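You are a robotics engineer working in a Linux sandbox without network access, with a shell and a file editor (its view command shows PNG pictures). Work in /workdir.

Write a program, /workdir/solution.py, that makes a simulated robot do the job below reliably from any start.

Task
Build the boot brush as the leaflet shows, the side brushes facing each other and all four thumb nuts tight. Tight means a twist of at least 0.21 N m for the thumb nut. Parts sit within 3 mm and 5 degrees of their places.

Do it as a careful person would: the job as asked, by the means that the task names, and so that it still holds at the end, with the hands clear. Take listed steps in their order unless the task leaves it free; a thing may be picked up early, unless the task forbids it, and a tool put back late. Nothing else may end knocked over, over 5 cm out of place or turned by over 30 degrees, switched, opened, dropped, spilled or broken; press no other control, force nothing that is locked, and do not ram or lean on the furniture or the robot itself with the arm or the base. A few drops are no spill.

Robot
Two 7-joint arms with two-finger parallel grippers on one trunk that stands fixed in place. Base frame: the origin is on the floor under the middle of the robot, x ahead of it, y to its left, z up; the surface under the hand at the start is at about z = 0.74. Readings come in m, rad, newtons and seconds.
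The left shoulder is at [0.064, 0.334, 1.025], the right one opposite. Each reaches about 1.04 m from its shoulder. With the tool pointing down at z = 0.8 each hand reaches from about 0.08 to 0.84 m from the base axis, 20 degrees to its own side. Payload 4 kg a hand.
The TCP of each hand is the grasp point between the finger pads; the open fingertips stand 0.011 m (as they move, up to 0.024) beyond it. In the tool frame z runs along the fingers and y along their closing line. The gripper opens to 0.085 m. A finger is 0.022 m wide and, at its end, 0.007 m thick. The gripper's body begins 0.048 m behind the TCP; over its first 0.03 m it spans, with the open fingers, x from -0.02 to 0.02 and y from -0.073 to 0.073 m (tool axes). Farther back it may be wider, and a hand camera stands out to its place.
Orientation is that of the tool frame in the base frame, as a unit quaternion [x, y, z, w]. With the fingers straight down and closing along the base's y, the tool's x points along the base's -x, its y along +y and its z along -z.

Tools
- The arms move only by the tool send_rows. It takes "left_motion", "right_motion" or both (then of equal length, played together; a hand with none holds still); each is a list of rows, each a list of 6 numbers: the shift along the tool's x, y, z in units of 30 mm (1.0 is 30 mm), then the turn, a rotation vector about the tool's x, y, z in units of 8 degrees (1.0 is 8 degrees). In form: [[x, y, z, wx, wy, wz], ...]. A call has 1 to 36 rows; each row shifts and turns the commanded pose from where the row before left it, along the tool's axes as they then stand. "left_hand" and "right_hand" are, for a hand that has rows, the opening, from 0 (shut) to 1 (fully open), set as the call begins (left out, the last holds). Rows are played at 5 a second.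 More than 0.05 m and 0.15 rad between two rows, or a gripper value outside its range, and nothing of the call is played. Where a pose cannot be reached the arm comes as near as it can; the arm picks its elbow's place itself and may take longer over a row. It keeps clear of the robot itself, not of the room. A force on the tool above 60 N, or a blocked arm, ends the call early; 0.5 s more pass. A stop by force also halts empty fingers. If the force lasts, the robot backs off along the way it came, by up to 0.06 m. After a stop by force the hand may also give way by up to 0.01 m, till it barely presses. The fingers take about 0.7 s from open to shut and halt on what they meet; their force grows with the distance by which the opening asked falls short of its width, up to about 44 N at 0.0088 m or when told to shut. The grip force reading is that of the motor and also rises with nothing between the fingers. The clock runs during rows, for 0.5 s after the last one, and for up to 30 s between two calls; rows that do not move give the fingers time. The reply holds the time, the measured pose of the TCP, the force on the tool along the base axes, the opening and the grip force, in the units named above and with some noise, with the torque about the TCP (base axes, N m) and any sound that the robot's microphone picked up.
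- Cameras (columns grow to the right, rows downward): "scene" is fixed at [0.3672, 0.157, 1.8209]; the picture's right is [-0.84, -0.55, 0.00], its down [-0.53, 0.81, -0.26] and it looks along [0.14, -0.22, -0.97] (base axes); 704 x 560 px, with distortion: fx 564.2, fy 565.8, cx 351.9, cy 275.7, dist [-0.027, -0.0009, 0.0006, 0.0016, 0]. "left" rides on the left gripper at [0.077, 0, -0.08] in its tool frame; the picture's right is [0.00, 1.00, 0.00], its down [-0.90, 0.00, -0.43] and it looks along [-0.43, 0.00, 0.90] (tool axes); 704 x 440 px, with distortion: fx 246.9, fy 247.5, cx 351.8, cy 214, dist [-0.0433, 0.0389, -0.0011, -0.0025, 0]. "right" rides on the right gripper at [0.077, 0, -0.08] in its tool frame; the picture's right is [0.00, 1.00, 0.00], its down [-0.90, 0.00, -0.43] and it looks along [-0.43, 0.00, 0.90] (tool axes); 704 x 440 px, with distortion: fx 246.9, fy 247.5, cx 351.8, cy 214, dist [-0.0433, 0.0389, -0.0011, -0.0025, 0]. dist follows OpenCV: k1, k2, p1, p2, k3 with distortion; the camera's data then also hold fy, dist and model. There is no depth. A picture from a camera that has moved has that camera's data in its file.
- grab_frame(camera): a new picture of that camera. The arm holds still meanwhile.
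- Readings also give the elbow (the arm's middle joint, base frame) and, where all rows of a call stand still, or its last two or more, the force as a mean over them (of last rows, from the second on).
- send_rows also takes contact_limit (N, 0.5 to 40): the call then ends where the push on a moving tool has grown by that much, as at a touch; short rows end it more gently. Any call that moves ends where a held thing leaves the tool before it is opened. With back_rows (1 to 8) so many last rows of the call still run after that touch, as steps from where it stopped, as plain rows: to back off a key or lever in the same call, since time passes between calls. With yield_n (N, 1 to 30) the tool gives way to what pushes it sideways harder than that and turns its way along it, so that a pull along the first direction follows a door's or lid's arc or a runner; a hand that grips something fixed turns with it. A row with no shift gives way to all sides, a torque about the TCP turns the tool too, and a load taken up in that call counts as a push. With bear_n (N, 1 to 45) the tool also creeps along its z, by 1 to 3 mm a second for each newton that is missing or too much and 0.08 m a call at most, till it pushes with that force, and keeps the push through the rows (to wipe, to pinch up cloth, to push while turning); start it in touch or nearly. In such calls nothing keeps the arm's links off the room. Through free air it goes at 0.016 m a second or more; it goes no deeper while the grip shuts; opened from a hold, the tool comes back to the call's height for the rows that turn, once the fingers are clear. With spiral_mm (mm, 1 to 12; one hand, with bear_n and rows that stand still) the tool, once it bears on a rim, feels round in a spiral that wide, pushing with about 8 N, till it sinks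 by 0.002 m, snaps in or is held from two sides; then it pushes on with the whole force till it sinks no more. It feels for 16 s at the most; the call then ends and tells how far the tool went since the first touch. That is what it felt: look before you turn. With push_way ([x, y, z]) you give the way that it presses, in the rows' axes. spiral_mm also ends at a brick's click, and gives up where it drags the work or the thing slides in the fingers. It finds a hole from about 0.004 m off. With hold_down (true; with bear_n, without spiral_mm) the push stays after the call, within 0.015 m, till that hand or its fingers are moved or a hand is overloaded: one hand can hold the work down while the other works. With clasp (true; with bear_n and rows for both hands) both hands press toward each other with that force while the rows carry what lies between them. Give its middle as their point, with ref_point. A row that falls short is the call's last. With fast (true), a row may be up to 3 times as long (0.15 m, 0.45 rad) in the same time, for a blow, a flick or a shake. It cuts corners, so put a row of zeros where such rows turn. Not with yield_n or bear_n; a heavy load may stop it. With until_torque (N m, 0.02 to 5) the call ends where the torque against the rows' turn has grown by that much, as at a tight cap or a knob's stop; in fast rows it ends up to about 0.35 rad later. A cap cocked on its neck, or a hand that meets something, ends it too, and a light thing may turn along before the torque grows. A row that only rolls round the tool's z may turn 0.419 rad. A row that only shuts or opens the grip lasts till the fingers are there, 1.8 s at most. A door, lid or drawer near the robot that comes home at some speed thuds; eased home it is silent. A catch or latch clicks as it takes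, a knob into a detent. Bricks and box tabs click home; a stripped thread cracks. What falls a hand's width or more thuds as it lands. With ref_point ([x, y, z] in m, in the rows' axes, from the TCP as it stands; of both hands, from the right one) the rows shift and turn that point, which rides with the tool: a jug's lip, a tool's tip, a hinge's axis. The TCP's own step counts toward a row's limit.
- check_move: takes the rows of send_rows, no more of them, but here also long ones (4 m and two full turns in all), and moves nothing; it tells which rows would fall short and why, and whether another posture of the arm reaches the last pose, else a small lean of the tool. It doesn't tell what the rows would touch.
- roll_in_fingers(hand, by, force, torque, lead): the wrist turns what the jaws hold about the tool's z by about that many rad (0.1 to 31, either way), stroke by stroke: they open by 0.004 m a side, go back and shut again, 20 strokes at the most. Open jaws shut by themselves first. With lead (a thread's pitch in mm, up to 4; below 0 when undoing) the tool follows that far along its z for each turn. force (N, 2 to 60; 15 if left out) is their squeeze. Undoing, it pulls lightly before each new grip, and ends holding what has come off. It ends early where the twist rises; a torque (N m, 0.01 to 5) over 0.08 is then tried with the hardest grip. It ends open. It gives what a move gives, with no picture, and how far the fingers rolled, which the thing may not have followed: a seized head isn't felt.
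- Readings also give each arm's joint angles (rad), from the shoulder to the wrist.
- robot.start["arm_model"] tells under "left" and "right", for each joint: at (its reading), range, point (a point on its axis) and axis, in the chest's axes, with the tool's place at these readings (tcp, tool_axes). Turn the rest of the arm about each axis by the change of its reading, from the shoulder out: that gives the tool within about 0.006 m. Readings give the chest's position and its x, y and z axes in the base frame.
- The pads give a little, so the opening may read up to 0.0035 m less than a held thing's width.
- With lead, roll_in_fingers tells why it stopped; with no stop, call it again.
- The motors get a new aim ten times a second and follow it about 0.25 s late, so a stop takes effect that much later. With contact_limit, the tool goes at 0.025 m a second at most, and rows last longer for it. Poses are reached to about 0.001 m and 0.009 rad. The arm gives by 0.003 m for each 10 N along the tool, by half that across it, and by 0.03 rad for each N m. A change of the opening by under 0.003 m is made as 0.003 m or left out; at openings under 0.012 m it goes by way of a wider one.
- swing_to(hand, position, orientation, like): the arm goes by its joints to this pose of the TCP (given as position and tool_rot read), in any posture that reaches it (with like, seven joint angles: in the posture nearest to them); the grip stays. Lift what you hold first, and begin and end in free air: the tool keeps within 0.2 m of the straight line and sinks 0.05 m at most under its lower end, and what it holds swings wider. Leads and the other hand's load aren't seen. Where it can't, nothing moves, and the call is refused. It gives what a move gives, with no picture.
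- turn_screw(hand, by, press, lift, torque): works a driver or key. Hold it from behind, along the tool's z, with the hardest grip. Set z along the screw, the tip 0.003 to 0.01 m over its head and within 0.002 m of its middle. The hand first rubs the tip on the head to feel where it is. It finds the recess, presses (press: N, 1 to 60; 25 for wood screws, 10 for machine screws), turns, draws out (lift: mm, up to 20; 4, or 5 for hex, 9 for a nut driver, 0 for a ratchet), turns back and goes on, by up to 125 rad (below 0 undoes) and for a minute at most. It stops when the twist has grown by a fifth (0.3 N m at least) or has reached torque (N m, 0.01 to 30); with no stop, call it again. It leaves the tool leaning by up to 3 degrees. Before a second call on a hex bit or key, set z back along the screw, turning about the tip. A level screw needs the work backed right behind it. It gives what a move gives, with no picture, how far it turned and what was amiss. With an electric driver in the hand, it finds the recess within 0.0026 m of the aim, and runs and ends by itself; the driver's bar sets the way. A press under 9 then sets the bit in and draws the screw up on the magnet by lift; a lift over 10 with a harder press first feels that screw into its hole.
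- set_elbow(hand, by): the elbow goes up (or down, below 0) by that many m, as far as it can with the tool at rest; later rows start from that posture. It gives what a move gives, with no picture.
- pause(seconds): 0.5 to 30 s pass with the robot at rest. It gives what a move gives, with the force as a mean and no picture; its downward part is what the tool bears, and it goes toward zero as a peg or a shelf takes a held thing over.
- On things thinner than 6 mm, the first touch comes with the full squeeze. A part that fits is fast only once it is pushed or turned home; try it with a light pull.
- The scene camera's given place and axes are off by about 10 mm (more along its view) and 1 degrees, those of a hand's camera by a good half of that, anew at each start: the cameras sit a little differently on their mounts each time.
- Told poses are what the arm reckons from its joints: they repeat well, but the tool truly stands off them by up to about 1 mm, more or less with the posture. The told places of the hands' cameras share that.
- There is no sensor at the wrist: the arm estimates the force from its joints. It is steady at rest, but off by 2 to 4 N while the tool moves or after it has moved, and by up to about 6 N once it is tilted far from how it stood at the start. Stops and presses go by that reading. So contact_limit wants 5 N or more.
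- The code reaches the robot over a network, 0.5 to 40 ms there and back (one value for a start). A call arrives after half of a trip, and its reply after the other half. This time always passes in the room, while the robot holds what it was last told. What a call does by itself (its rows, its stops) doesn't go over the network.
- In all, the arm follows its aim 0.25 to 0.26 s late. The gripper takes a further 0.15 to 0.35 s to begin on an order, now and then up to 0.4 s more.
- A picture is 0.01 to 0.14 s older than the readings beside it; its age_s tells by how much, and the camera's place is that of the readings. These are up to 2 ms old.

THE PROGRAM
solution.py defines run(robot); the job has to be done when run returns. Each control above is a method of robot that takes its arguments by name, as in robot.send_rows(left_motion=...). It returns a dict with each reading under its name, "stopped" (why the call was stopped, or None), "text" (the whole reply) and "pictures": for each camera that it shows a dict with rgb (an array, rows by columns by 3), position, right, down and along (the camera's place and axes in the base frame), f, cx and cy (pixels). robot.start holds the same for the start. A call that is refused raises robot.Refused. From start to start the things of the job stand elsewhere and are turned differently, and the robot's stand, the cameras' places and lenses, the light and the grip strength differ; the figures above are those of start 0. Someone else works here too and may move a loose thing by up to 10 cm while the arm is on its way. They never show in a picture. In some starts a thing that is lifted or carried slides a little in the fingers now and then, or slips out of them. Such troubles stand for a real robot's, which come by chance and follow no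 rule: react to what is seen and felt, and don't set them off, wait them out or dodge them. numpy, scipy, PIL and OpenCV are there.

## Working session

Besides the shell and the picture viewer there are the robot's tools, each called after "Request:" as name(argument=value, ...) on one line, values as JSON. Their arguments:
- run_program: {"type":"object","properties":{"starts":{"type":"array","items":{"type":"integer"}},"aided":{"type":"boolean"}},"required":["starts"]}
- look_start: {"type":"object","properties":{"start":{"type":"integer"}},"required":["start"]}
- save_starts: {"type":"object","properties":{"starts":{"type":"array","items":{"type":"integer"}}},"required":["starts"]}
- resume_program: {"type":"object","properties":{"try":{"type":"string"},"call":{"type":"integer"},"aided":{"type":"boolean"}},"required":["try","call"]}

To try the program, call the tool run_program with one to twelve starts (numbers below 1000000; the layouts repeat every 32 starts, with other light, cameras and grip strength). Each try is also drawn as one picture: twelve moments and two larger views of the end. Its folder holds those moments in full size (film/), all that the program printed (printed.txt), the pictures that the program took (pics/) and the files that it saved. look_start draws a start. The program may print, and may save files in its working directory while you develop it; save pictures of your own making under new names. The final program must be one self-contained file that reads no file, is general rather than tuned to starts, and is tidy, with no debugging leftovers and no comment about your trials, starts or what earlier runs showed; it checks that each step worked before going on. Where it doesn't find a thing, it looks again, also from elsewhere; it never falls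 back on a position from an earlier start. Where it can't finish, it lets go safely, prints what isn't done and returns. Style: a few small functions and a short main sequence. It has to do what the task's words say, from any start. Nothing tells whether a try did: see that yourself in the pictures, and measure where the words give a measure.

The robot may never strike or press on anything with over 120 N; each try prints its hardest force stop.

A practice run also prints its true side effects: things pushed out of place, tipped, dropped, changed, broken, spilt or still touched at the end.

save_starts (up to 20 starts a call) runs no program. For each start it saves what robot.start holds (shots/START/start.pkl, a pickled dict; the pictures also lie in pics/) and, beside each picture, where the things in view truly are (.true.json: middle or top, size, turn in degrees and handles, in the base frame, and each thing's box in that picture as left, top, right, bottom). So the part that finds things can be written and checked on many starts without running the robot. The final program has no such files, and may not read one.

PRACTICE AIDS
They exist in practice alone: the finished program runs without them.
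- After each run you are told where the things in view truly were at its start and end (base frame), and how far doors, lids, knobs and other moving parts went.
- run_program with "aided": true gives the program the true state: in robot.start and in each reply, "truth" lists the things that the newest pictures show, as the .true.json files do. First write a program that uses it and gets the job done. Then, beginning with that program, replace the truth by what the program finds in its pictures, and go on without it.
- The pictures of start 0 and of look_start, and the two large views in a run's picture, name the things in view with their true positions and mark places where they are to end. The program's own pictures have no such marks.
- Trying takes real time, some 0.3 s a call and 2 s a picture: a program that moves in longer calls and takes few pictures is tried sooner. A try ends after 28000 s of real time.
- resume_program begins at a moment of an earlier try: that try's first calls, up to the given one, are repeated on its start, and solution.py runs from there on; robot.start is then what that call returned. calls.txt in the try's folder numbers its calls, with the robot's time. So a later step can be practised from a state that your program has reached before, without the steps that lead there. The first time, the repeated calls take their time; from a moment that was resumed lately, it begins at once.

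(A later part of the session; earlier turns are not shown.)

```bash
cd /workdir; cat dev/src/30_vision.py
```

```text
# ---------------------------------------------------------------- vision

CAMERA = pose((0.077, 0, -0.08), (0, -25.5 * DEG, 0)) @ spin(np.pi / 2)
ON_TABLE = np.array([10 * MM, 10 * MM, 0, 0, 0, 10 * DEG])
STEPS = np.diag([6 * MM] * 3 + [8 * DEG] * 3)


def agreement_table():
    """How well each seen colour (column) speaks for a shape's colour (row)."""
    table = np.full((HOLE + 1, HOLE + 1), -1.0)
    np.fill_diagonal(table, 1)
    for drawn, seen, value in [(BLACK, WOOD, 0.5), (BLACK, WHITE, 0), (BLACK, BLUE, -0.4), (BLACK, RUST, 0),
                               (RUST, WOOD, 0.2), (RUST, BLACK, 0.5), (RUST, BLUE, -0.4), (RUST, WHITE, 0),
                               (WOOD, WHITE, 0.2), (WOOD, RUST, 0), (WOOD, BLACK, -0.3), (WOOD, BRASS, -0.3),
                               (GREEN, BLACK, 0.3), (GREEN, WHITE, 0), (BRASS, BLACK, 0), (BRASS, WOOD, 0.6), (BRASS, WHITE, 0.4), (BRASS, GREEN, 0),
                               (BRASS, RUST, 0), (WHITE, WOOD, -0.3), (STEEL, WHITE, 1), (STEEL, BLUE, -0.2)]:
        table[drawn, seen] = value
    table[HOLE] = 0.5
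    table[HOLE, [BLUE, GREEN]] = 0
    table[:, UNSEEN] = table[UNSEEN] = 0
    return table


AGREEMENT = agreement_table()


def colours_of(rgb):
    """Names each pixel's colour. The blue table is the reference for light and colour cast; beyond it, all is UNSEEN."""
    logs = np.log(cv2.GaussianBlur(rgb.astype(np.float32), (0, 0), 0.7) + 8)
    red, green, blue = logs.transpose(2, 0, 1)
    tones = np.dstack([red - blue, green - (red + blue) / 2, logs.mean(2)])
    lit = tones[tones[..., 2] > np.percentile(tones[..., 2], 45)]
    table = np.median(lit[lit[:, 0] < np.percentile(lit[:, 0], 4) + 0.1], axis=0)
    warm, greenish, light = (tones - table).transpose(2, 0, 1)
    rules = [((light < -1.35) & (warm < 1), BLACK),
             ((warm > 0.4) & (greenish > 0.06 + 0.08 * warm) & (warm + light / 4 > 0.4), BRASS),
             ((warm < 0.5) & (greenish > 0.05) & (light < 0), GREEN),
             (warm < 0.15, BLUE), ((light < -0.95) & (warm < 0.9), BLACK),
             (warm + 2 * np.maximum(greenish, 0) < 0.48, WHITE), (warm < 1, WOOD)]
    colours = np.select(*zip(*rules), RUST).astype(np.uint8)
    return colours * outline_of(cv2.erode(np.isin(colours, (BLUE, GREEN)).astype(np.uint8), np.ones((9, 9))), 9)


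def outline_of(mask, pen=1):
    """The mask's convex hull, filled."""
    hull = np.zeros(mask.shape, np.uint8)
    if mask.any():
        cv2.fillConvexPoly(hull, cv2.convexHull(cv2.findNonZero(mask.astype(np.uint8))), 1)
    return cv2.dilate(hull, np.ones((pen, pen)))


class View:
    """A hand camera's picture, with the tool's pose as it was taken."""

    def __init__(self, hand, picture):
        self.hand, self.rgb = hand, picture["rgb"].astype(np.float32)
        self.focal = np.array([picture["f"], picture["fy"]])
        self.centre = np.array([picture["cx"], picture["cy"]])
        self.lens = np.array(picture["dist"], float)
        axes = Rotation.from_matrix(np.c_[picture["right"], picture["down"], picture["along"]])
        self.tool = pose(hand.pose[:3, 3], axes.as_rotvec()) @ pose(turn=-turn_of(CAMERA))
        self.colours = colours_of(picture["rgb"])
        self.fingers = fingers(hand.width)

    @property
    def camera(self):
        return self.tool @ self.hand.mount

    @property
    def load(self):
        return carried(self.tool, [self.hand.load] if self.hand.load else [])

    def distort(self, flat):
        k1, k2, p1, p2, k3 = self.lens
        x, y = flat.T
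        r = np.minimum(x * x + y * y, 2.5)
        gain = 1 + r * (k1 + r * (k2 + r * k3))
        return np.c_[x * gain + 2 * p1 * x * y + p2 * (r + 2 * x * x), y * gain + 2 * p2 * x * y + p1 * (r + 2 * y * y)]

    def pixels(self, local):
        """The pixels of points that are given in the camera's frame."""
        flat = np.clip(local[:, :2] / np.maximum(local[:, 2:], 5 * MM), -8, 8)
        return self.distort(flat) * self.focal + self.centre

    def project(self, points):
        return self.pixels(apply(inv(self.camera), points))

    def on_level(self, pixels, z):
        """Where the rays of these pixels meet the height z."""
        seen = (np.asarray(pixels, float) - self.centre) / self.focal
        flat = seen.copy()
        for _ in range(15):
            flat += 0.7 * (seen - self.distort(flat))
        rays = np.c_[flat, np.ones(len(flat))] @ self.camera[:3, :3].T
        eye = self.camera[:3, 3]
        return eye + rays * ((z - eye[2]) / np.minimum(rays[:, 2:], -0.05))

    def draw(self, solids, frame):
        """The solids' colours as the camera would see them, and the window of the picture that they lie in."""
        local = apply(inv(self.camera) @ frame, np.concatenate([solid.corners for solid in solids]))
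        pixels, ranges = self.pixels(local), norm(local, axis=1)
        limits = self.colours.shape[::-1]
        low = np.clip(pixels.min(0) - 6, 0, np.subtract(limits, 1)).astype(int)
        high = np.clip(pixels.max(0) + 7, low + 1, limits).astype(int)
        drawing = np.zeros((high - low)[::-1], np.uint8)
        ends = np.cumsum([len(solid.corners) for solid in solids])
        spans = [(slice(end - len(solid.corners), end), solid.colour) for end, solid in zip(ends, solids) if solid.colour]
        for span, colour in sorted(spans, key=lambda item: -ranges[item[0]].max()):
            cv2.fillConvexPoly(drawing, cv2.convexHull(((pixels[span] - low) * 16).astype(np.int32)), colour, shift=4)
        return drawing, (slice(low[1], high[1]), slice(low[0], high[0]))

    def without(self, things=(), margin=2):
        """The picture's colours, with the fingers and these things made UNSEEN."""
        cover = np.zeros_like(self.colours)
        for solids, frame in [(self.fingers, self.tool)] + [(thing.kind.solids, thing.pose) for thing in things]:
            drawing, window = self.draw(solids, frame)
            cover[window] |= drawing
        return np.where(cv2.dilate(cover, np.ones((2 * margin + 1,) * 2, np.uint8)) > 0, UNSEEN, self.colours)


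def match_colours(view, colours, kind, frame, steps, pivot, rounds=4):
    """Moves the shape, by ever smaller multiples of the steps, to where its colours agree best with the picture."""
    def score(trial):
        drawing, window = view.draw(kind.solids, trial)
        return AGREEMENT[drawing, colours[window]].sum() * norm(apply(trial, kind.middle) - view.camera[:3, 3]) ** 1.5

    best, offset = score(frame), np.zeros(6)
    for scale in 0.5 ** np.arange(rounds):
        for _ in range(6):
            before = best
            for step, sign in product(steps, (scale, -scale)):
                value = score(nudged(frame, offset + sign * step, pivot))
                if value > best:
                    best, offset = value, offset + sign * step
            if best == before:
                break
    return nudged(frame, offset, pivot), best


def likeness(view, colours, kind, frame):
    """The shape's agreement with the picture (up to 1), the share of it that is seen, and the share of ground round it."""
    drawing, window = view.draw(kind.solids, frame)
    seen = colours[window]
    inside = (drawing > 0) & (seen != UNSEEN)
    near, far = (cv2.dilate(drawing, np.ones((size, size), np.uint8)) > 0 for size in (5, 11))
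    ring = seen[far & ~near & (seen != UNSEEN)]
    whole = cv2.contourArea(cv2.convexHull(view.project(apply(frame, kind.corners)).astype(np.float32)))
    return (AGREEMENT[drawing, seen].sum() / max(inside.sum(), 1), inside.sum() / max(whole, 1),
            np.isin(ring, (BLUE, GREEN)).sum() / max(len(ring), 1))


def edges_in_sight(view, kind, frame, others):
    """The samples of the shape's edges that show in the picture, their pixels and their outward directions there."""
    eye = apply(inv(frame), view.camera[:3, 3])
    edges = kind.edges
    facing = [((eye - edges[:, :3]) * edges[:, k:k + 3]).sum(1) > 0 for k in (6, 9)]
    shows = (facing[0] != facing[1]) | (facing[0] & (edges[:, 13] > 0))
    edges = edges[np.where(np.isin(edges[:, 12], (HOLE, UNSEEN)), facing[1], shows)]
    for solids, place in [(kind.solids, frame), (view.fingers, view.tool)] + [(o.kind.solids, o.pose) for o in others]:
        into = inv(place) @ frame
        for solid in solids:
            if solid.colour not in (HOLE, UNSEEN) and len(edges):
                edges = edges[~solid.hides(apply(into, edges[:, :3]), apply(into, eye))]
    pixels = view.project(apply(frame, edges[:, :3]))
    along = unit(view.project(apply(frame, edges[:, :3] + 0.2 * MM * edges[:, 3:6])) - pixels)
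    inside = ((pixels > 8) & (pixels < np.subtract(view.colours.shape[::-1], 9))).all(1)
    return edges[inside], pixels[inside], (along[:, ::-1] * (1, -1))[inside]


def seek_edges(view, pixels, normals, reach):
    """How far off, along its normal, the picture's edge lies from each pixel, and how clear that edge is."""
    offsets = np.arange(-reach - 2, reach + 2.01, 0.25)
    profile = 0
    for aside in (-0.8, 0, 0.8):
        spots = (pixels + aside * normals[:, ::-1] * (1, -1))[:, None] + offsets[:, None] * normals[:, None]
        profile = profile + cv2.remap(view.rgb, spots.astype(np.float32), None, cv2.INTER_CUBIC) / 3
    slope, offsets = norm(profile[:, 4:] - profile[:, :-4], axis=2), offsets[2:-2]
    peaks = (slope >= np.roll(slope, 1, 1)) & (slope >= np.roll(slope, -1, 1)) & (abs(offsets) <= reach)
    merit = np.where(peaks, np.sqrt(slope) * np.exp(-0.7 * (offsets / reach) ** 2), 0)
    best = merit.argmax(1)
    strength = np.where(merit.max(1) > 0, slope[np.arange(len(best)), best], 0)
    weights = np.maximum(slope - 0.7 * strength[:, None], 0) * (abs(offsets - offsets[best, None]) <= 1.25)
    return weights @ offsets / np.maximum(weights.sum(1), 1e-9), np.clip((strength - 3) / 12, 0, 1)


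def edge_pairs(view, kind, frame, others, reach):
    """Points on the shape's edges, the pixels where they are found, the normals there, and weights."""
    edges, pixels, normals = edges_in_sight(view, kind, frame, others)
    offsets, weights = seek_edges(view, pixels, normals, reach) if len(edges) else (np.zeros(0), np.zeros(0))
    return edges[:, :3], pixels + offsets[:, None] * normals, normals, weights


def solve(misses, weights, guess, spread, tolerance):
    """Robust least squares over the pixel misses; the spread says how far each unknown may be from zero."""
    free = np.flatnonzero(spread)
    for _ in range(4):
        miss = misses(guess)
        slopes = np.array([(misses(guess + 1e-5 * np.eye(len(guess))[k]) - miss) / 1e-5 for k in free])
        trust = weights / (1 + (miss / tolerance) ** 2) ** 2
        prior = 1 / spread[free] ** 2
        guess = guess.copy()
        guess[free] -= np.linalg.solve((slopes * trust) @ slopes.T + np.diag(prior),
                                       (slopes * trust) @ miss + prior * guess[free])
    return guess


def fit_edges(view, kind, frame, spread, pivot=None, others=(), reaches=(4, 2.5, 1.5)):
    """Fits the shape's edges to the picture. Gives its pose and the share of its edges that are found in place."""
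    pivot = pose(frame[:3, 3]) if pivot is None else pivot
    step, to_camera = np.zeros(6), inv(view.camera)
    for reach in reaches:
        points, found, normals, weights = edge_pairs(view, kind, nudged(frame, step, pivot), others, reach)
        if len(points) < 8:
            return frame, 0.0

        def misses(trial):
            return ((view.pixels(apply(to_camera @ nudged(frame, trial, pivot), points)) - found) * normals).sum(1)

        step = solve(misses, weights, step, spread, 0.6 * reach)
    return nudged(frame, step, pivot), np.mean((abs(misses(step)) < 0.8) & (weights > 0.2))


def best_shift(view, kind, frame, shifts, others=()):
    """The shape's pose after that one of the shifts which lays most of its edges on the picture's, best on the ground's."""
    edges, _, normals = edges_in_sight(view, kind, frame, others)
    ground = np.isin(view.colours, (BLUE, GREEN)).astype(np.float32)

    def cover(shift):
        local = apply(inv(view.camera) @ pose(shift) @ frame, edges[:, :3])
        pixels = view.pixels(local)
        offsets, clarity = seek_edges(view, pixels, normals, 1.5)
        sides = cv2.remap(ground, np.float32([pixels - 3 * normals, pixels + 3 * normals]), None, cv2.INTER_LINEAR)
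        return ((clarity * np.exp(-offsets ** 2) + 0.5 * abs(sides[0] - sides[1]) - 0.5) / local[:, 2]).sum()

    return pose(max(shifts, key=cover)) @ frame if len(edges) else frame


def bar_slide(view, frame):
    """How far the mud bar, seen edge on, lies along itself from this pose: where the bright strip on its edge ends."""
    end = np.sign(apply(inv(frame), view.camera[:3, 3])[0]) * 68 * MM
    shifts = np.sign(end) * np.arange(-13, 12, 0.2) * MM
    spots = [view.project(apply(frame, [(end + shift, y * MM, 54 * MM) for shift in shifts])) for y in (-0.6, -0.3, 0, 0.3, 0.6)]
    strip = np.median(cv2.remap(view.rgb, np.float32(spots), None, cv2.INTER_LINEAR), axis=0)
    change = norm(strip[4:] - strip[:-4], axis=1)
    return shifts[3 + np.argmax(change > 0.4 * change.max())]


def table_steps(kind):
    return STEPS[[0, 1, 5] if kind.period else [0, 1]]


def blobs(view, colours, kind, z):
    """The middles, at height z, of the patches that may be of this kind: by its own colour first, then by like ones."""
    metres = (view.camera[2, 3] - z) / view.focal[0]
    gap = np.ones((1 + 2 * int(3 * MM / metres),) * 2, np.uint8)
    found = []
    for least in (1, 0.4):
        mask = cv2.morphologyEx((AGREEMENT[kind.colour, colours] >= least).astype(np.uint8), cv2.MORPH_CLOSE, gap)
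        for outline in cv2.findContours(cv2.morphologyEx(mask, cv2.MORPH_OPEN, gap), cv2.RETR_EXTERNAL, cv2.CHAIN_APPROX_SIMPLE)[0]:
            moments = cv2.moments(view.on_level(outline[:, 0], z)[:, None, :2].astype(np.float32))
            if 0.2 < moments["m00"] / np.prod(kind.size[:2]) < 12:
                middle = np.array([moments["m10"], moments["m01"]]) / moments["m00"]
                if all(norm(middle - other) > 8 * MM for other in found):
                    found.append(middle)
    return found


def match_any(view, colours, kind, frames):
    """The best match of the shape's colours, starting from each of these poses on the table."""
    def matched(frame, rounds):
        return match_colours(view, colours, kind, frame, table_steps(kind), pose(apply(frame, kind.middle)), rounds)

    best = sorted((matched(frame, 1) for frame in frames), key=lambda trial: -trial[1])[:2]
    return max((matched(frame, 4) for frame, _ in best), key=lambda trial: trial[1])[0]


def all_headings(kind):
    return np.arange(0, kind.period or 0.1, 20 * DEG)


@dataclass
class Sighting:
    pose: np.ndarray
    edges: float    # the share of its edges that are found in place
    colour: float
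    seen: float
    ground: float

    @property
    def sure(self):
        return min(self.edges, self.seen) > 0.5 and self.colour > 0.3 and self.edges + self.colour + self.ground > 2.05


def sight(view, kind, middle, headings, others):
    """The best fit of a thing that rests on the table near this place."""
    colours, sightings = view.without(others), []
    for roll in kind.rolls:
        frame = match_any(view, colours, kind, [kind.resting(middle, angle, roll) for angle in headings])
        frame, edges = fit_edges(view, kind, frame, ON_TABLE * (1, 1, 1, 1, 1, kind.period > 0), others=others)
        sightings.append(Sighting(frame, edges, *likeness(view, colours, kind, frame)))
    return max(sightings, key=lambda sighting: sighting.edges + sighting.colour)


def carried(frame, things):
    """The things, whose poses are given in this frame, in the robot's frame."""
    return [Thing(thing.kind, frame @ thing.pose) for thing in things]


def fit_base(view, colours, middle, lift, fitted):
    """The best fit of the base plate near this place and this far over the table. Its pins and posts tell which way it lies."""
    rough = match_any(view, colours, BASE, [raised(BASE.resting(middle, angle, 0), lift) for angle in all_headings(BASE)])
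    pivot = pose(apply(rough, BASE.middle))
    loose = np.array([10 * MM, 10 * MM, 6 * MM, 0.7 * DEG, 0.7 * DEG, 5 * DEG])
    fits = []
    for angle, steps in product(np.arange(4) * np.pi / 2, (STEPS[[0, 1, 5]], STEPS[[0, 1, 2, 5]])):
        frame = match_colours(view, colours, BASE, pivot @ spin(angle) @ inv(pivot) @ rough, steps, pivot)[0]
        fits.append(fit_edges(view, BASE, frame, loose, others=carried(frame, fitted), reaches=(6, 4, 2.5, 1.5)))
    return max(fits, key=lambda fit: fit[1])


def find_base(view, fitted=()):
    """The base plate's pose in one picture, or None. To a camera that is not calibrated it may seem too high or too low."""
    colours = view.without(view.load, margin=12)
    best, most = None, 0.65
    for lift in np.array([0, 12, -12, 24, -24]) * MM:
        for middle in blobs(view, colours, BASE, TABLE + PLATE * MM + lift):
            frame, edges = fit_base(view, colours, middle, lift, fitted)
            if edges > most:
                best, most = frame, edges
        if most > 0.75:
            break
    return best


def fit_mount(views, bases):
    """The camera's true place on the hand, the base's pose and the miss in pixels, from a first fit in each view."""
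    base = levelled(bases[0], TABLE)
    spread = np.r_[[8 * MM] * 3, [0.7 * DEG] * 3, 30 * MM, 30 * MM, 0, 0, 0, 5 * DEG]
    step, told = np.zeros(12), views[0].hand.mount

    def misses(trial):
        mount, frame = told @ pose(trial[:3], trial[3:6]), base @ pose(trial[6:9], trial[9:])
        return np.concatenate([((view.pixels(apply(inv(view.tool @ mount) @ frame, points)) - found) * normals).sum(1)
                               for view, (points, found, normals, _) in zip(views, pairs)])

    pairs = [edge_pairs(view, BASE, frame, (), 1.5) for view, frame in zip(views, bases)]
    for tolerance in (30, 5, 1.5, 1):
        step = solve(misses, np.concatenate([pair[3] for pair in pairs]), step, spread, tolerance)
    return told @ pose(step[:3], step[3:6]), base @ pose(step[6:9], step[9:]), np.median(abs(misses(step)))
```

```bash
cd /workdir; cat dev/src/40_arm.py dev/src/50_plan.py
```

```text
# ---------------------------------------------------------------- arms

UPPER_ARM, FOREARM, WRIST_TO_TCP = 0.4208, 0.3144, 0.3095
REACH = 0.727
FULL_OPENING = 0.085
CARRY_LEVEL = TABLE + 116 * MM
PICK_GAP, PLACE_GAP = 8 * MM, 4 * MM
STILL = [0.0] * 6


def lean_of(tool):
    """The rotation vector that leans a tool from straight down to how it stands."""
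    axis = np.cross((0, 0, -1), tool[:3, 2])
    return unit(axis) * np.arccos(np.clip(-tool[2, 2], -1, 1))


def yaw_of(tool):
    return heading(pose(turn=-lean_of(tool)) @ tool @ DOWN)


def tool_at(position, yaw, lean=(0, 0, 0)):
    return pose(position, lean) @ spin(yaw) @ DOWN


class Hand:
    """One arm with its gripper and its camera."""

    def __init__(self, robot, side):
        self.robot, self.side, self.reading = robot, side, robot.start
        self.sign = 1 if side == "left" else -1
        point = robot.start["arm_model"][side]["point"]
        self.shoulder = np.add(robot.start["chest position"], (*point[0][:2], point[1][2]))
        self.mount = CAMERA
        self.load = None                                # the part that it holds, with its pose in the tool's frame
        self.lost = None                                # the part that it let slip, where it was held last
        self.skyline = np.full(GRID, CARRY_LEVEL)       # the heights at which it passes over everything

    def read(self, name):
        return np.array(self.reading[f"{self.side}_{name}"])

    @property
    def pose(self):
        return pose(self.read("position"), Rotation.from_quat(self.read("tool_rot")).as_rotvec())

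    @property
    def width(self):
        return float(self.read("width"))

    def posture(self, tools):
        """For tool poses, with the elbow up: the wrist's distance from the shoulder, its bend and its roll."""
        along, across = tools[..., :3, 2], tools[..., :3, 0]
        wrist = tools[..., :3, 3] - WRIST_TO_TCP * along - self.shoulder
        distance, outward = norm(wrist, axis=-1, keepdims=True), unit(wrist)
        upward = unit((0, 0, 1) - outward * outward[..., 2:])
        cosine = np.clip((distance ** 2 + FOREARM ** 2 - UPPER_ARM ** 2) / (2 * distance * FOREARM), -1, 1)
        forearm = outward * cosine - upward * np.sqrt(1 - cosine ** 2)
        roll = np.arctan2((forearm * np.cross(along, across)).sum(-1), (forearm * across).sum(-1))
        return distance[..., 0], np.arccos(np.clip((forearm * along).sum(-1), -1, 1)), -self.sign * roll

    def reaches(self, tools):
        """Which of these tool poses the arm takes with room left in its joints."""
        distance, bend, roll = self.posture(tools)
        ahead = tools[..., 0, 3] - WRIST_TO_TCP * tools[..., 0, 2]
        return ((0.32 < distance) & (distance < REACH) & (ahead > 0.27) & (0.4 < bend) & (bend < 1.85)
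                & (-2.4 < roll) & (roll < 2.9) & (self.sign * tools[..., 1, 3] > -0.3))

    def strain(self, tools):
        """A small cost for tool poses near the ends of the arm's reach and of the wrist's roll."""
        distance, _, roll = self.posture(tools)
        return 8 * np.maximum(distance - 0.69, 0) + 0.02 * (roll - 0.3) ** 2

    def within_reach(self, tool):
        """The tool pose, drawn in toward the shoulder on its level if it is too far."""
        wrist = tool[:3, 3] - WRIST_TO_TCP * tool[:3, 2] - self.shoulder
        excess = norm(wrist[:2]) - np.sqrt(max(REACH ** 2 - wrist[2] ** 2, 0.01))
        return pose((*(-max(excess, 0) * unit(wrist[:2])), 0)) @ tool

    def rolled(self, tool, roll):
        """The tool pose, turned about its own z to this angle of the last joint."""
        return tool @ spin(self.sign * (roll - self.posture(tool)[2]))

    def send(self, rows, width=None, **options):
        """Plays the rows and tells why they were stopped, if they were."""
        if width is not None:
            options[f"{self.side}_hand"] = float(np.clip(width / FULL_OPENING, 0, 1))
        for first in range(0, len(rows), 36):
            self.reading = self.robot.send_rows(**{f"{self.side}_motion": rows[first:first + 36]}, **options)
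            if self.reading["stopped"]:
                break
        stopped = self.reading["stopped"]
        if self.load and stopped:
            self.reading = self.robot.pause(seconds=0.8)
        if self.load and self.width < 2 * MM:
            self.lost, self.load = carried(self.pose, [self.load])[0], None
            raise Setback(f"the {self.lost.kind.name} slipped out of the fingers")
        return stopped

    def rows(self, waypoints, stride=40 * MM):
        """Rows that lead in straight lines from where the tool is through the waypoints."""
        rows, here = [], self.pose
        for target in waypoints:
            shift, turn = target[:3, 3] - here[:3, 3], turn_of(inv(here) @ target)
            count = int(max(1, np.ceil(norm(shift) / stride), np.ceil(norm(turn) / 0.14)))
            for _ in range(count):
                local = here[:3, :3].T @ shift / count
                rows.append([*map(float, local / (30 * MM)), *map(float, turn / count / (8 * DEG))])
                here = here @ pose(local, turn / count)
        return rows

    def move(self, *waypoints, stride=40 * MM, width=None, **options):
        return self.send(self.rows(waypoints, stride) + [STILL], width, **options)

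    def grip(self, width):
        self.send([STILL] * 5, width)

    def aloft(self, tool):
        """The tool pose, raised till the hand and its load pass over everything, and kept within reach."""
        points = hand_points(0)
        if self.load:
            points = np.r_[points, apply(self.load.pose, self.load.kind.corners)]
        points = apply(tool, points)
        return self.within_reach(raised(tool, max((self.skyline[cells(points)] - points[:, 2]).max(), 0)))

    def route(self, target):
        """Waypoints to the target: up, across with the wrist rolling the way that it can, and down."""
        ends = [self.aloft(self.pose), self.aloft(target)]
        wrists = [tool[:3, 3] - WRIST_TO_TCP * tool[:3, 2] for tool in ends]
        bearings = [np.arctan2(*(wrist - self.shoulder)[1::-1]) for wrist in wrists]
        expected = bearings[1] - bearings[0] - self.sign * (self.posture(ends[1])[2] - self.read("joint angles")[6])
        turn = expected + wrap(yaw_of(ends[1]) - yaw_of(ends[0]) - expected)
        leans = [lean_of(tool) for tool in ends]
        count = int(1 + max(norm(ends[1][:3, 3] - ends[0][:3, 3]) / (36 * MM), (abs(turn) + norm(leans[1] - leans[0])) / 0.135))
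        across = []
        for share in np.arange(1, count) / count:
            tool = tool_at((0, 0, 0), yaw_of(ends[0]) + share * turn, leans[0] + share * (leans[1] - leans[0]))
            tool[:3, 3] = wrists[0] + share * (wrists[1] - wrists[0]) + WRIST_TO_TCP * tool[:3, 2]
            tool[2, 3] = ends[0][2, 3] + share * (ends[1][2, 3] - ends[0][2, 3])
            across.append(self.aloft(tool))
        return [ends[0], *across, ends[1], target]

    def travel(self, target, width=None):
        """Goes to the target through free air."""
        for _ in range(2):
            beside = is_near(raised(self.pose, target[2, 3] - self.pose[2, 3]), target, 8 * MM, 5 * DEG)
            stopped = self.move(*([target] if beside else self.route(target)), stride=(25 if self.load else 40) * MM, width=width)
            if stopped:
                raise Setback(f"the {self.side} arm was stopped on its way: {stopped}")
            if is_near(self.pose, target, 4 * MM, 2 * DEG):
                return
        raise Setback(f"the {self.side} arm fell short of its goal")

    def rise(self):
        self.move(self.aloft(raised(self.pose, 20 * MM)))

    def park(self):
        """Goes aside, and into the posture with the elbow up that all plans reckon with."""
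        berth = self.rolled(tool_at((0.48, self.sign * 0.53, 1.05), 0), 0.3)
        if not is_near(self.pose, berth, 30 * MM, np.pi):
            self.move(*self.route(berth))
        joints = self.read("joint angles")
        if joints[1] < 0.1 or abs(joints[2]) > 1.5 or not is_near(self.pose, berth, 30 * MM, np.pi):
            self.reading = self.robot.swing_to(hand=self.side, position=berth[:3, 3].tolist(),
                                               orientation=Rotation.from_matrix(berth[:3, :3]).as_quat().tolist(),
                                               like=[self.sign * 0.45, 0.45, 0, 1.4, 0, 1.3, 0.3])

    def release(self):
        self.load = None
        self.grip(self.width + 2 * PLACE_GAP)

    def look(self):
        return View(self, self.robot.grab_frame(camera=self.side)["pictures"][self.side])


# ---------------------------------------------------------------- planning

CELL = 2 * MM
GRID = (700, 900)
GRID_CORNER = np.array([0, -0.9])
LEANS = np.array([-55, -45, -35, -25, -15, 0, 15, 25, 35, 45, 55]) * DEG
SLEWS = np.array([0, -8, 8, -16, 16]) * DEG
LIFT = 50 * MM


def cells(points):
    index = np.clip(((points[..., :2] - GRID_CORNER) / CELL).astype(np.int32), 0, np.subtract(GRID, 1))
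    return index[..., 0], index[..., 1]


def heights_of(things):
    """A map of how high these things stand."""
    heights = np.full(GRID, TABLE, np.float32)
    shapes = [apply(thing.pose, solid.corners) for thing in things for solid in thing.kind.solids]
    for corners in sorted(shapes, key=lambda corners: corners[:, 2].max()):
        cv2.fillConvexPoly(heights, cv2.convexHull(np.stack(cells(corners)[::-1], 1).astype(np.int32)), corners[:, 2].max())
    return heights


def widened(heights, margin):
    size = 1 + 2 * round(margin / CELL)
    return cv2.dilate(heights, cv2.getStructuringElement(cv2.MORPH_ELLIPSE, (size, size)))


def opened(mask, margin):
    """The mask without what is narrower than twice the margin."""
    return widened(1 - widened((~mask).astype(np.uint8), margin), margin) > 0


class Room:
    """The room that a hand has among the obstacles, which are given as a map of heights."""

    def __init__(self, heights):
        self.maps = [widened(heights, margin * MM) for margin in (2, 6, 12)]

    def tightness(self, tools, points):
        """For each tool pose: 0 with ample room, more the closer the points come to something, infinite if they touch."""
        placed = np.einsum("nij,mj->nmi", tools[:, :3, :3], points, optimize=True) + tools[:, None, :3, 3]
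        index = cells(placed)
        touch, close, near = ((placed[..., 2] < heights[index] + 1.5 * MM).any(1) for heights in self.maps)
        return np.where(touch, np.inf, 0.5 * close + 0.15 * near)


@lru_cache
def grips_of(kind):
    """The tool's poses, in a part's frame, in which the hand may hold it, and what each costs."""
    own = widened(heights_of([Thing(kind, pose((0.5, 0, TABLE)))]), 0)
    grips, costs = [], []
    for offset, lean, flip in product(kind.grip_offsets, LEANS, (0, np.pi)):
        height = kind.tip_height * MM + 7 * MM * np.cos(lean) + 11 * MM * abs(np.sin(lean))
        grip = tool_at((offset * MM, np.mean(kind.sides) * MM, height), flip, (0, lean, 0))
        grip = grip @ pose((0, 0, 7 * MM - fingertip(kind.width)))
        points = apply(pose((0.5, 0, TABLE)) @ grip, hand_points(kind.width + 2 * PICK_GAP))
        if (points[:, 2] > own[cells(points)] + MM).all():
            grips.append(grip)
            costs.append(lean ** 2 + 0.3 * abs(lean) + 0.01 * abs(offset))
    return np.array(grips), np.array(costs)


def alike(kind, frame):
    """The poses that cannot be told from this one."""
    return np.array([frame @ spin(angle) for angle in np.arange(0, 2 * np.pi - 0.01, kind.period or 15 * DEG)])


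def best_tools(hand, tools, opening, room, rise, extra=0):
    """From each row of tool poses: the one that suits this hand best, and what it costs."""
    fine = hand.reaches(tools) & hand.reaches(raised(tools, rise))
    turning = 3 - (tools[..., :3, :3] * hand.pose[:3, :3]).sum((-1, -2))
    costs = np.where(fine, hand.strain(tools) + extra + 0.02 * turning, np.inf)
    if fine.any():
        costs[fine] += room.tightness(tools[fine], hand_points(opening))
    return tools[np.arange(len(tools)), costs.argmin(1)], costs.min(1)


def takings(hand, part, room):
    """For each grip: the tool's pose as it takes the part, and the cost. The closing fingers may turn the part a little."""
    kind, grips = part.kind, grips_of(part.kind)[0]
    slews = SLEWS if kind.period else SLEWS[:1]
    tips = [pose(apply(grip, (0, 0, fingertip(kind.width) - 7 * MM))) for grip in grips]
    slewed = np.array([[tip @ spin(slew) @ inv(tip) @ grip for slew in slews] for tip, grip in zip(tips, grips)])
    frames = alike(kind, part.pose)
    tools = (frames[None, :, None] @ slewed[:, None]).reshape(len(grips), -1, 4, 4)
    return best_tools(hand, tools, kind.width + 2 * PICK_GAP, room, LIFT, np.tile(6 * abs(slews), len(frames)))


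@dataclass
class Plan:
    hand: Hand
    part: Thing
    grip: np.ndarray    # the tool in the part's frame
    pick: np.ndarray    # the tool as it takes the part
    goal: np.ndarray    # the part as it is put down
    seating: bool       # whether that is on its seat or on the table
    cost: float


def plan_transfer(hand, part, goal, room, seating):
    """The best way for this hand to take the part and put it at the goal; its cost is infinite if there is none."""
    kind = part.kind
    grips, costs = grips_of(kind)
    picks, taking = takings(hand, part, room)
    places, placing = best_tools(hand, alike(kind, goal)[None] @ grips[:, None], kind.width + 2 * PLACE_GAP, room,
                                 (kind.entry + 11) * MM if seating else LIFT)
    costs = costs + taking + placing + np.where((seating and kind is NUT) & (grips[:, 2, 2] > -0.999), np.inf, 0)
    best = costs.argmin()
    return Plan(hand, part, grips[best], picks[best], places[best] @ inv(grips[best]), seating, costs[best])


def cheapest(plans):
    return min((plan for plan in plans if plan.cost < np.inf), key=lambda plan: plan.cost, default=None)
```

```bash
cd /workdir; cat dev/src/60_bench.py dev/src/70_job.py
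```

```text
# ---------------------------------------------------------------- the bench

LOOKOUTS = [(0.5, 0.3, 0), (0.7, 0.3, 25), (0.45, 0.05, 0), (0.62, 0.05, 25), (0.42, 0.55, 0), (0.65, 0.55, 25)]
TALL = TABLE + 0.28


class Bench:
    """The two hands, and what is known of the things on the table."""

    def __init__(self, robot):
        self.hands = [Hand(robot, "left"), Hand(robot, "right")]
        self.base = None
        self.fitted = []                        # the parts on the base, with their poses in its frame
        self.loose = []
        self.table = np.zeros(GRID, bool)
        self.foreign = np.zeros(GRID, bool)     # where something stands that is no part of the job

    def things(self, but=None):
        return [self.base] + carried(self.base.pose, self.fitted) + [thing for thing in self.loose if thing is not but]

    def heights(self, but=None):
        return np.where(self.foreign, np.float32(TALL), heights_of(self.things(but)))

    def parts(self, kind):
        return [thing for thing in self.loose if thing.kind.name == kind.name]

    def missing(self):
        """The kinds of which not all are accounted for, the most striking first."""
        known = [thing.kind.name for thing in self.fitted + self.loose + [hand.load for hand in self.hands] if thing]
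        holder = BLOCK if any(hand.load and hand.load.kind is BAR for hand in self.hands) or len(self.fitted) > 3 else RACK
        return [kind for kind in (SIDE, SOLE, holder, NUT, SPACER) if known.count(kind.name) < kind.count]

    def call(self, hand):
        """Makes room for this hand."""
        self.hands[hand is self.hands[0]].park()

    def views_from(self, lookouts):
        for hand in self.hands:
            self.call(hand)
            for x, y, lean in lookouts:
                hand.travel(tool_at((x, hand.sign * y, 1.03), np.pi, (0, -lean * DEG, 0)), FULL_OPENING)
                yield hand.look()

    def survey(self):
        """Finds the base, calibrates both cameras on it and then finds everything else."""
        views = []
        self.hands[0].park()
        for lookouts in (LOOKOUTS[:2], LOOKOUTS[2:4], LOOKOUTS[4:]):
            views += self.views_from(lookouts)
            if any(map(self.place_base, views)):
                break
        else:
            raise Setback("the base is nowhere to be seen")
        for hand in self.hands[::-1]:
            views += self.calibrate(hand)
        for kind, view in product(self.missing(), views):
            self.discover(view, kind)
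        self.map_table(views)

    def place_base(self, view):
        frame = find_base(view, self.fitted)
        if frame is not None:
            self.base = Thing(BASE, levelled(frame, TABLE))
        return frame is not None

    def calibrate(self, hand):
        """Finds where the camera truly sits on the hand, from pictures of the base with the wrist rolled round."""
        self.call(hand)
        above = hand.within_reach(tool_at((*self.base.middle[:2], TABLE + 0.17), 0))
        aside = hand.within_reach(pose((-0.03, hand.sign * 0.12, 0.03)) @ above)
        views = []
        for tool, roll in [(aside, 2.5), (above, 2.5), (above, 1), (above, -0.5), (above, -2), (aside, -2)]:
            hand.travel(hand.rolled(tool, roll))
            views.append(hand.look())
        found = [(view, frame) for view, frame in zip(views, map(find_base, views)) if frame is not None]
        mount, frame, miss = fit_mount(*zip(*found)) if len(found) > 3 else (None, None, np.inf)
        if miss > 0.5:
            raise Setback(f"the {hand.side} camera could not be calibrated")
        hand.mount, self.base.pose = mount, frame
        return views

    def map_table(self, views):
        """Marks the bare table. What hides it from all sides and is no part of the job counts as tall."""
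        places = np.c_[np.indices(GRID).reshape(2, -1).T * CELL + GRID_CORNER, np.full(np.prod(GRID), TABLE)]
        bare = opened(np.any([cv2.remap(view.without(), view.project(places).reshape(*GRID, 2).astype(np.float32), None,
                                        cv2.INTER_NEAREST) == BLUE for view in views], axis=0), 10 * MM)
        known = widened(heights_of(self.things()), 15 * MM) > TABLE + MM
        self.table = ~opened(~bare & ~known, 40 * MM)
        self.foreign = opened((outline_of(bare) > 0) & ~bare & ~known, 25 * MM)
        for hand in self.hands:
            hand.skyline = widened(np.where(self.foreign, TALL, CARRY_LEVEL), 40 * MM)

    def discover(self, view, kind):
        """Adds the things of this kind that the picture shows and that are not known yet."""
        for _ in range(kind.count):
            others = self.things() + view.load
            middles = blobs(view, view.without(others), kind, TABLE + kind.middle[2]) if kind in self.missing() else []
            sightings = (sight(view, kind, middle, all_headings(kind), others) for middle in middles
                         if norm(middle - view.camera[:2, 3]) < 0.4)
            found = next((sighting for sighting in sightings if sighting.sure), None)
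            if not found:
                return
            self.loose.append(Thing(kind, found.pose))

    def observe(self, view):
        """Brings the loose things up to date with a picture."""
        for thing in list(self.loose):
            others = self.things(but=thing) + view.load
            colour, seen, ground = likeness(view, view.without(others), thing.kind, thing.pose)
            if seen > 0.5 and norm(thing.middle[:2] - view.camera[:2, 3]) < 0.3:
                sighting = sight(view, thing.kind, thing.middle, [heading(thing.pose)], others)
                if sighting.sure:
                    thing.pose = sighting.pose
                elif colour < 0.35:
                    self.loose.remove(thing)
        for kind in self.missing():
            self.discover(view, kind)

    def search(self):
        """Looks from one place after another till everything is accounted for."""
        for lookouts in (LOOKOUTS[:2], LOOKOUTS[2:4], LOOKOUTS[4:]):
            views = self.views_from(lookouts)
            while self.missing() and (view := next(views, None)):
                self.observe(view)

    def free_places(self, part):
        """Poses on the table where the part has room all round, those near both shoulders first."""
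        free = self.table & (self.heights(but=part) < TABLE + MM)
        room = cv2.distanceTransform(free.astype(np.uint8), cv2.DIST_L2, 5) * CELL - norm(part.kind.size[:2]) / 2
        places = np.array(list(product(np.arange(0.36, 0.8, 0.02), np.arange(-0.6, 0.61, 0.02))))
        room = room[cells(places)]
        costs = norm(places - (0.4, 0), axis=1) - 4 * np.minimum(room, 40 * MM)
        return [places[k] for k in np.argsort(costs) if room[k] > 10 * MM]


# ---------------------------------------------------------------- the job

IN_HAND = np.array([1.5 * MM, 0.5 * MM, 1.5 * MM, 0.3 * DEG, 0.3 * DEG, 0.5 * DEG])
BASE_ROUGH = np.array([2.5 * MM, 2.5 * MM, 1 * MM, 0.1 * DEG, 0.1 * DEG, 0.7 * DEG])
BASE_FINE = np.array([1 * MM, 1 * MM, 0.7 * MM, 0.1 * DEG, 0.1 * DEG, 0.3 * DEG])
TWIST = 0.35
PITCH = 1.25
PIN_OPENING = 24 * MM
OVERSHOOT = 10 * MM


def seats_in_reach(hands, base):
    """Whether a hand that points straight down gets to every seat that needs it so."""
    for kind, seat in SEATS:
        grips, costs = grips_of(kind)
        tools = alike(kind, pose((4 * MM, 0, 0)) @ base @ seat)[None] @ grips[costs == 0][:, None]
        if kind in (SOLE, BAR, NUT) and not any((hand.reaches(tools) & hand.reaches(raised(tools, (kind.entry + 11) * MM))).any()
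                                                for hand in hands):
            return False
    return True


def shift_for_base(bench):
    """A small shift that brings all seats within reach, over table that is as free as can be."""
    taken = widened(heights_of(bench.loose), 6 * MM) > TABLE + MM
    plate = apply(bench.base.pose, BASE.solids[0].corners)

    def cost(shift):
        swept = np.zeros(GRID, np.uint8)
        swept[cells(np.r_[plate, plate + shift + OVERSHOOT * unit(shift)])] = 1
        return norm(shift) + MM * (taken & (outline_of(swept) > 0)).sum()

    shifts = np.array(list(product(np.arange(-0.15, 0, 0.005), np.arange(-0.1, 0.101, 0.01), [0])))
    for shift in sorted(shifts, key=cost):
        if seats_in_reach(bench.hands, pose(shift) @ bench.base.pose):
            return shift + OVERSHOOT * unit(shift)
    raise Setback("the base cannot be brought within reach")


def pin_grip(bench, shift):
    """A hand and its pose round a pin that leads the base's middle along the shift, with the fingers closing that way."""
    base, room = bench.base, Room(bench.heights())
    pins = apply(base.pose, [(x * MM, y * MM, (PLATE + 3) * MM + fingertip(6 * MM)) for x, y in PINS])
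    leads = unit((pins - base.middle)[:, :2]) @ unit(shift[:2])
    tools = np.array([tool_at(pin, np.arctan2(shift[1], shift[0]) + turn) for pin in pins for turn in (np.pi / 2, -np.pi / 2)])
    costs = room.tightness(tools, hand_points(PIN_OPENING)) - 3 * np.repeat(leads, 2)
    costs = np.array([np.where(hand.reaches(tools) & hand.reaches(pose(shift) @ tools), costs + hand.strain(tools), np.inf)
                      for hand in bench.hands])
    if costs.min() == np.inf:
        raise Setback("no pin of the base is within reach")
    side, best = np.unravel_index(costs.argmin(), costs.shape)
    return bench.hands[side], tools[best]


def draw_base_near(bench):
    """Slides the base nearer by one of its pins."""
    shift = shift_for_base(bench)
    hand, tool = pin_grip(bench, shift)
    bench.call(hand)
    hand.travel(hand.aloft(tool), PIN_OPENING)
    before = bench.base.pose
    if not bench.place_base(hand.look()) or not is_near(before, bench.base.pose, 5 * MM, 3 * DEG):
        raise Setback("the base is not where it was")
    if hand.move(tool, contact_limit=10):
        raise Setback("the fingers did not get down round the base's pin")
    hand.grip(0)
    hand.move(pose(shift) @ tool, stride=4 * MM)
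    hand.grip(PIN_OPENING)
    hand.rise()
    if not bench.place_base(hand.look()):
        raise Setback("the base is not to be seen after its move")


def plan_by_table(bench, part, goal):
    """A plan that puts the part down at a place from where a hand can take it to the goal."""
    room = Room(bench.heights(but=part))
    plans = []
    for middle, angle in product(bench.free_places(part)[:60], all_headings(part.kind)[::2]):
        moved = Thing(part.kind, part.kind.resting(middle, angle, 0))
        first = cheapest(plan_transfer(hand, part, moved.pose, room, False) for hand in bench.hands)
        second = first and cheapest(plan_transfer(hand, moved, goal, room, True) for hand in bench.hands)
        if second:
            plans.append(replace(first, cost=first.cost + second.cost))
        if len(plans) > 5:
            break
    return cheapest(plans)


def choose_plan(bench, kind, seat):
    """The best plan that takes a part of this kind to the seat, or else to a handier place on the table."""
    goal, parts = bench.base.pose @ seat, bench.parts(kind)
    rooms = [Room(bench.heights(but=part)) for part in parts]
    plan = cheapest(plan_transfer(hand, part, goal, room, True) for part, room in zip(parts, rooms) for hand in bench.hands)
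    for part in parts if kind is not BAR else []:
        plan = plan or plan_by_table(bench, part, goal)
    if not plan:
        raise Setback(f"no {kind.name} is within reach" if parts else f"no {kind.name} is to be seen")
    return plan


def approach(bench, plan):
    """Brings the open hand over the part till a picture shows it right below. Gives the plan for that place."""
    hand, part = plan.hand, plan.part
    bench.call(hand)
    hover, opening = hand.aloft(plan.pick), FULL_OPENING
    for _ in range(5):
        hand.travel(hover, opening)
        bench.observe(hand.look())
        if part not in bench.loose:
            raise Setback(f"the {part.kind.name} is not where it was")
        plan = plan_transfer(hand, part, plan.goal, Room(bench.heights(but=part)), plan.seating)
        if plan.cost == np.inf:
            raise Setback(f"the {part.kind.name} cannot be taken as planned")
        hover = raised(plan.pick, LIFT)
        if is_near(hand.pose, hover, 7 * MM, 20 * DEG) and opening < FULL_OPENING:
            return plan
        opening = part.kind.width + 2 * PICK_GAP
        hand.grip(opening)
    raise Setback(f"the {part.kind.name} does not keep still")


def take(bench, plan):
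    hand, kind = plan.hand, plan.part.kind
    hand.move(raised(plan.pick, LIFT))
    bench.loose.remove(plan.part)
    if hand.move(plan.pick, contact_limit=10):
        raise Setback(f"the fingers met something on their way round the {kind.name}")
    hand.grip(0)
    if abs(hand.width - kind.width) > 2 * MM:
        hand.grip(kind.width + 2 * PICK_GAP)
        raise Setback(f"the fingers missed the {kind.name}")
    if kind is RACK:
        bench.loose.append(Thing(BLOCK, plan.part.pose))
    hand.load = Thing(BAR if kind is RACK else kind, inv(plan.grip))


def check_load(view):
    """Finds how the part truly sits in the fingers; it may have slid along their faces."""
    load, frame = view.hand.load, view.load[0].pose
    if load.kind is BAR:
        frame = frame @ pose((bar_slide(view, frame), 0, 0))
    else:
        slides = [view.tool[:3, :3] @ (x * MM, 0, z * MM) for x, z in product(np.arange(-9, 9.1, 0.6), repeat=2)]
        frame, edges = fit_edges(view, load.kind, best_shift(view, load.kind, frame, slides), IN_HAND, view.tool, reaches=(2, 1.5))
        if 0 < edges < 0.4:
            raise Setback(f"the {load.kind.name} does not sit in the fingers as it should")
    load.pose = inv(view.tool) @ frame


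def refit_base(bench, view, base, seat, spread, reaches):
    """The base's pose as this picture shows it, near the seat above all."""
    others = carried(base, bench.fitted) + bench.loose + view.load
    base, edges = fit_edges(view, BASE, base, spread, pose((base @ seat)[:3, 3]), others, reaches)
    if edges < 0.4:
        raise Setback("the base is not where it was")
    return base


def aim(bench, hand, base, seat, spread, reaches):
    """Fits the held part and the base to one picture. Gives the base's pose as this hand sees it from here."""
    view = hand.look()
    check_load(view)
    return refit_base(bench, view, base, seat, spread, reaches)


def press_down(hand, target):
    """Lowers the held part till it bears on something. Gives how far it stays above the target."""
    hand.move(raised(target, -10 * MM), stride=3 * MM, contact_limit=8 if hand.load.kind is NUT else 16)
    return hand.pose[2, 3] - target[2, 3]


def press_home(hand, target):
    """Lowers the held part onto its pins, posts or slots, and feels for them if it lands on top. Tells whether it went home."""
    home = (5.5 if hand.load.kind is SOLE else 10) * MM
    hand.move(raised(target, (hand.load.kind.entry + 8) * MM))
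    if press_down(hand, target) < home:
        return True
    hand.send([STILL] * 5, bear_n=12, spiral_mm=4, push_way=(-hand.pose[2, :3]).tolist())
    return press_down(hand, raised(hand.pose, target[2, 3] - hand.pose[2, 3])) < home


def tighten(hand, grip):
    """Takes the nut anew, round its middle, and turns it down its post till it is tight. The grip is that at its seat."""
    hand.move(raised(grip, 7 * MM))
    for _ in range(4):
        hand.reading = hand.robot.roll_in_fingers(hand=hand.side, by=31, torque=TWIST, lead=PITCH)
        if hand.reading["stopped"]:
            break


def check_seat(bench, view, base, part):
    """Whether the picture shows the part on its seat."""
    base = refit_base(bench, view, base, part.pose, BASE_ROUGH, (3, 1.5))
    return True


def insert(bench, plan, seat):
    hand, base, kind = plan.hand, bench.base.pose, plan.hand.load.kind
    seat = min(alike(kind, seat), key=lambda frame: norm(turn_of(inv(base @ frame) @ plan.goal)))
    hand.travel(hand.aloft(raised(base @ seat @ plan.grip, (kind.entry + 30) * MM)))
    base = aim(bench, hand, base, seat, BASE_ROUGH, (5, 3, 1.5))
    bench.base.pose = levelled(base, TABLE)
    for _ in range(3):
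        hand.travel(raised(base @ seat @ inv(hand.load.pose), (kind.entry + 11) * MM))
        base = aim(bench, hand, base, seat, BASE_FINE, (2.5, 1.5))
        if press_home(hand, base @ seat @ inv(hand.load.pose)):
            break
    else:
        raise Setback(f"the {kind.name} does not go home")
    hand.release()
    if kind is NUT:
        tighten(hand, base @ seat @ plan.grip)
    hand.rise()
    part = Thing(kind, seat)
    if not check_seat(bench, hand.look(), base, part):
        raise Setback(f"the {kind.name} is not on its seat")
    bench.fitted.append(part)


def put_down(bench, hand, goal):
    """Stands the held part on the table."""
    kind, target = hand.load.kind, goal @ inv(hand.load.pose)
    hand.travel(raised(target, 25 * MM))
    hand.move(raised(target, -8 * MM), stride=3 * MM, contact_limit=7)
    hand.release()
    bench.loose.append(Thing(kind, goal))
    hand.rise()


def recover(bench):
    """Frees the hands after a setback and looks for whatever is no longer accounted for."""
    for hand in bench.hands:
        if hand.lost:
            lost, hand.lost = hand.lost, None
            find_fallen(bench, hand, lost)
        if hand.pose[2, 3] < 1:
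            hand.rise()
            if not hand.load:
                hand.grip(FULL_OPENING)
                bench.observe(hand.look())
    bench.search()


def fit_part(bench, kind, seat):
    """Gets one part onto its seat, by way of the table where need be, and tries again after a setback."""
    plan = None
    for _ in range(8):
        try:
            if not seats_in_reach(bench.hands, bench.base.pose) and not bench.fitted:
                draw_base_near(bench)
                continue
            if not (plan and plan.hand.load):
                plan = approach(bench, choose_plan(bench, kind, seat))
                take(bench, plan)
            if plan.seating:
                return insert(bench, plan, seat)
            put_down(bench, plan.hand, plan.goal)
        except Setback as setback:
            print(f"Setback: {setback}.")
            recover(bench)
    raise Setback(f"a {kind.name} could not be fitted")


def run(robot):
    bench = Bench(robot)
    try:
        bench.survey()
        bench.search()
        for kind, seat in SEATS:
            fit_part(bench, kind, seat)
        print("The boot brush is built.")
    except Setback as setback:
        print(f"Not done: {setback}.")
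    for hand in bench.hands:
        hand.park()
```

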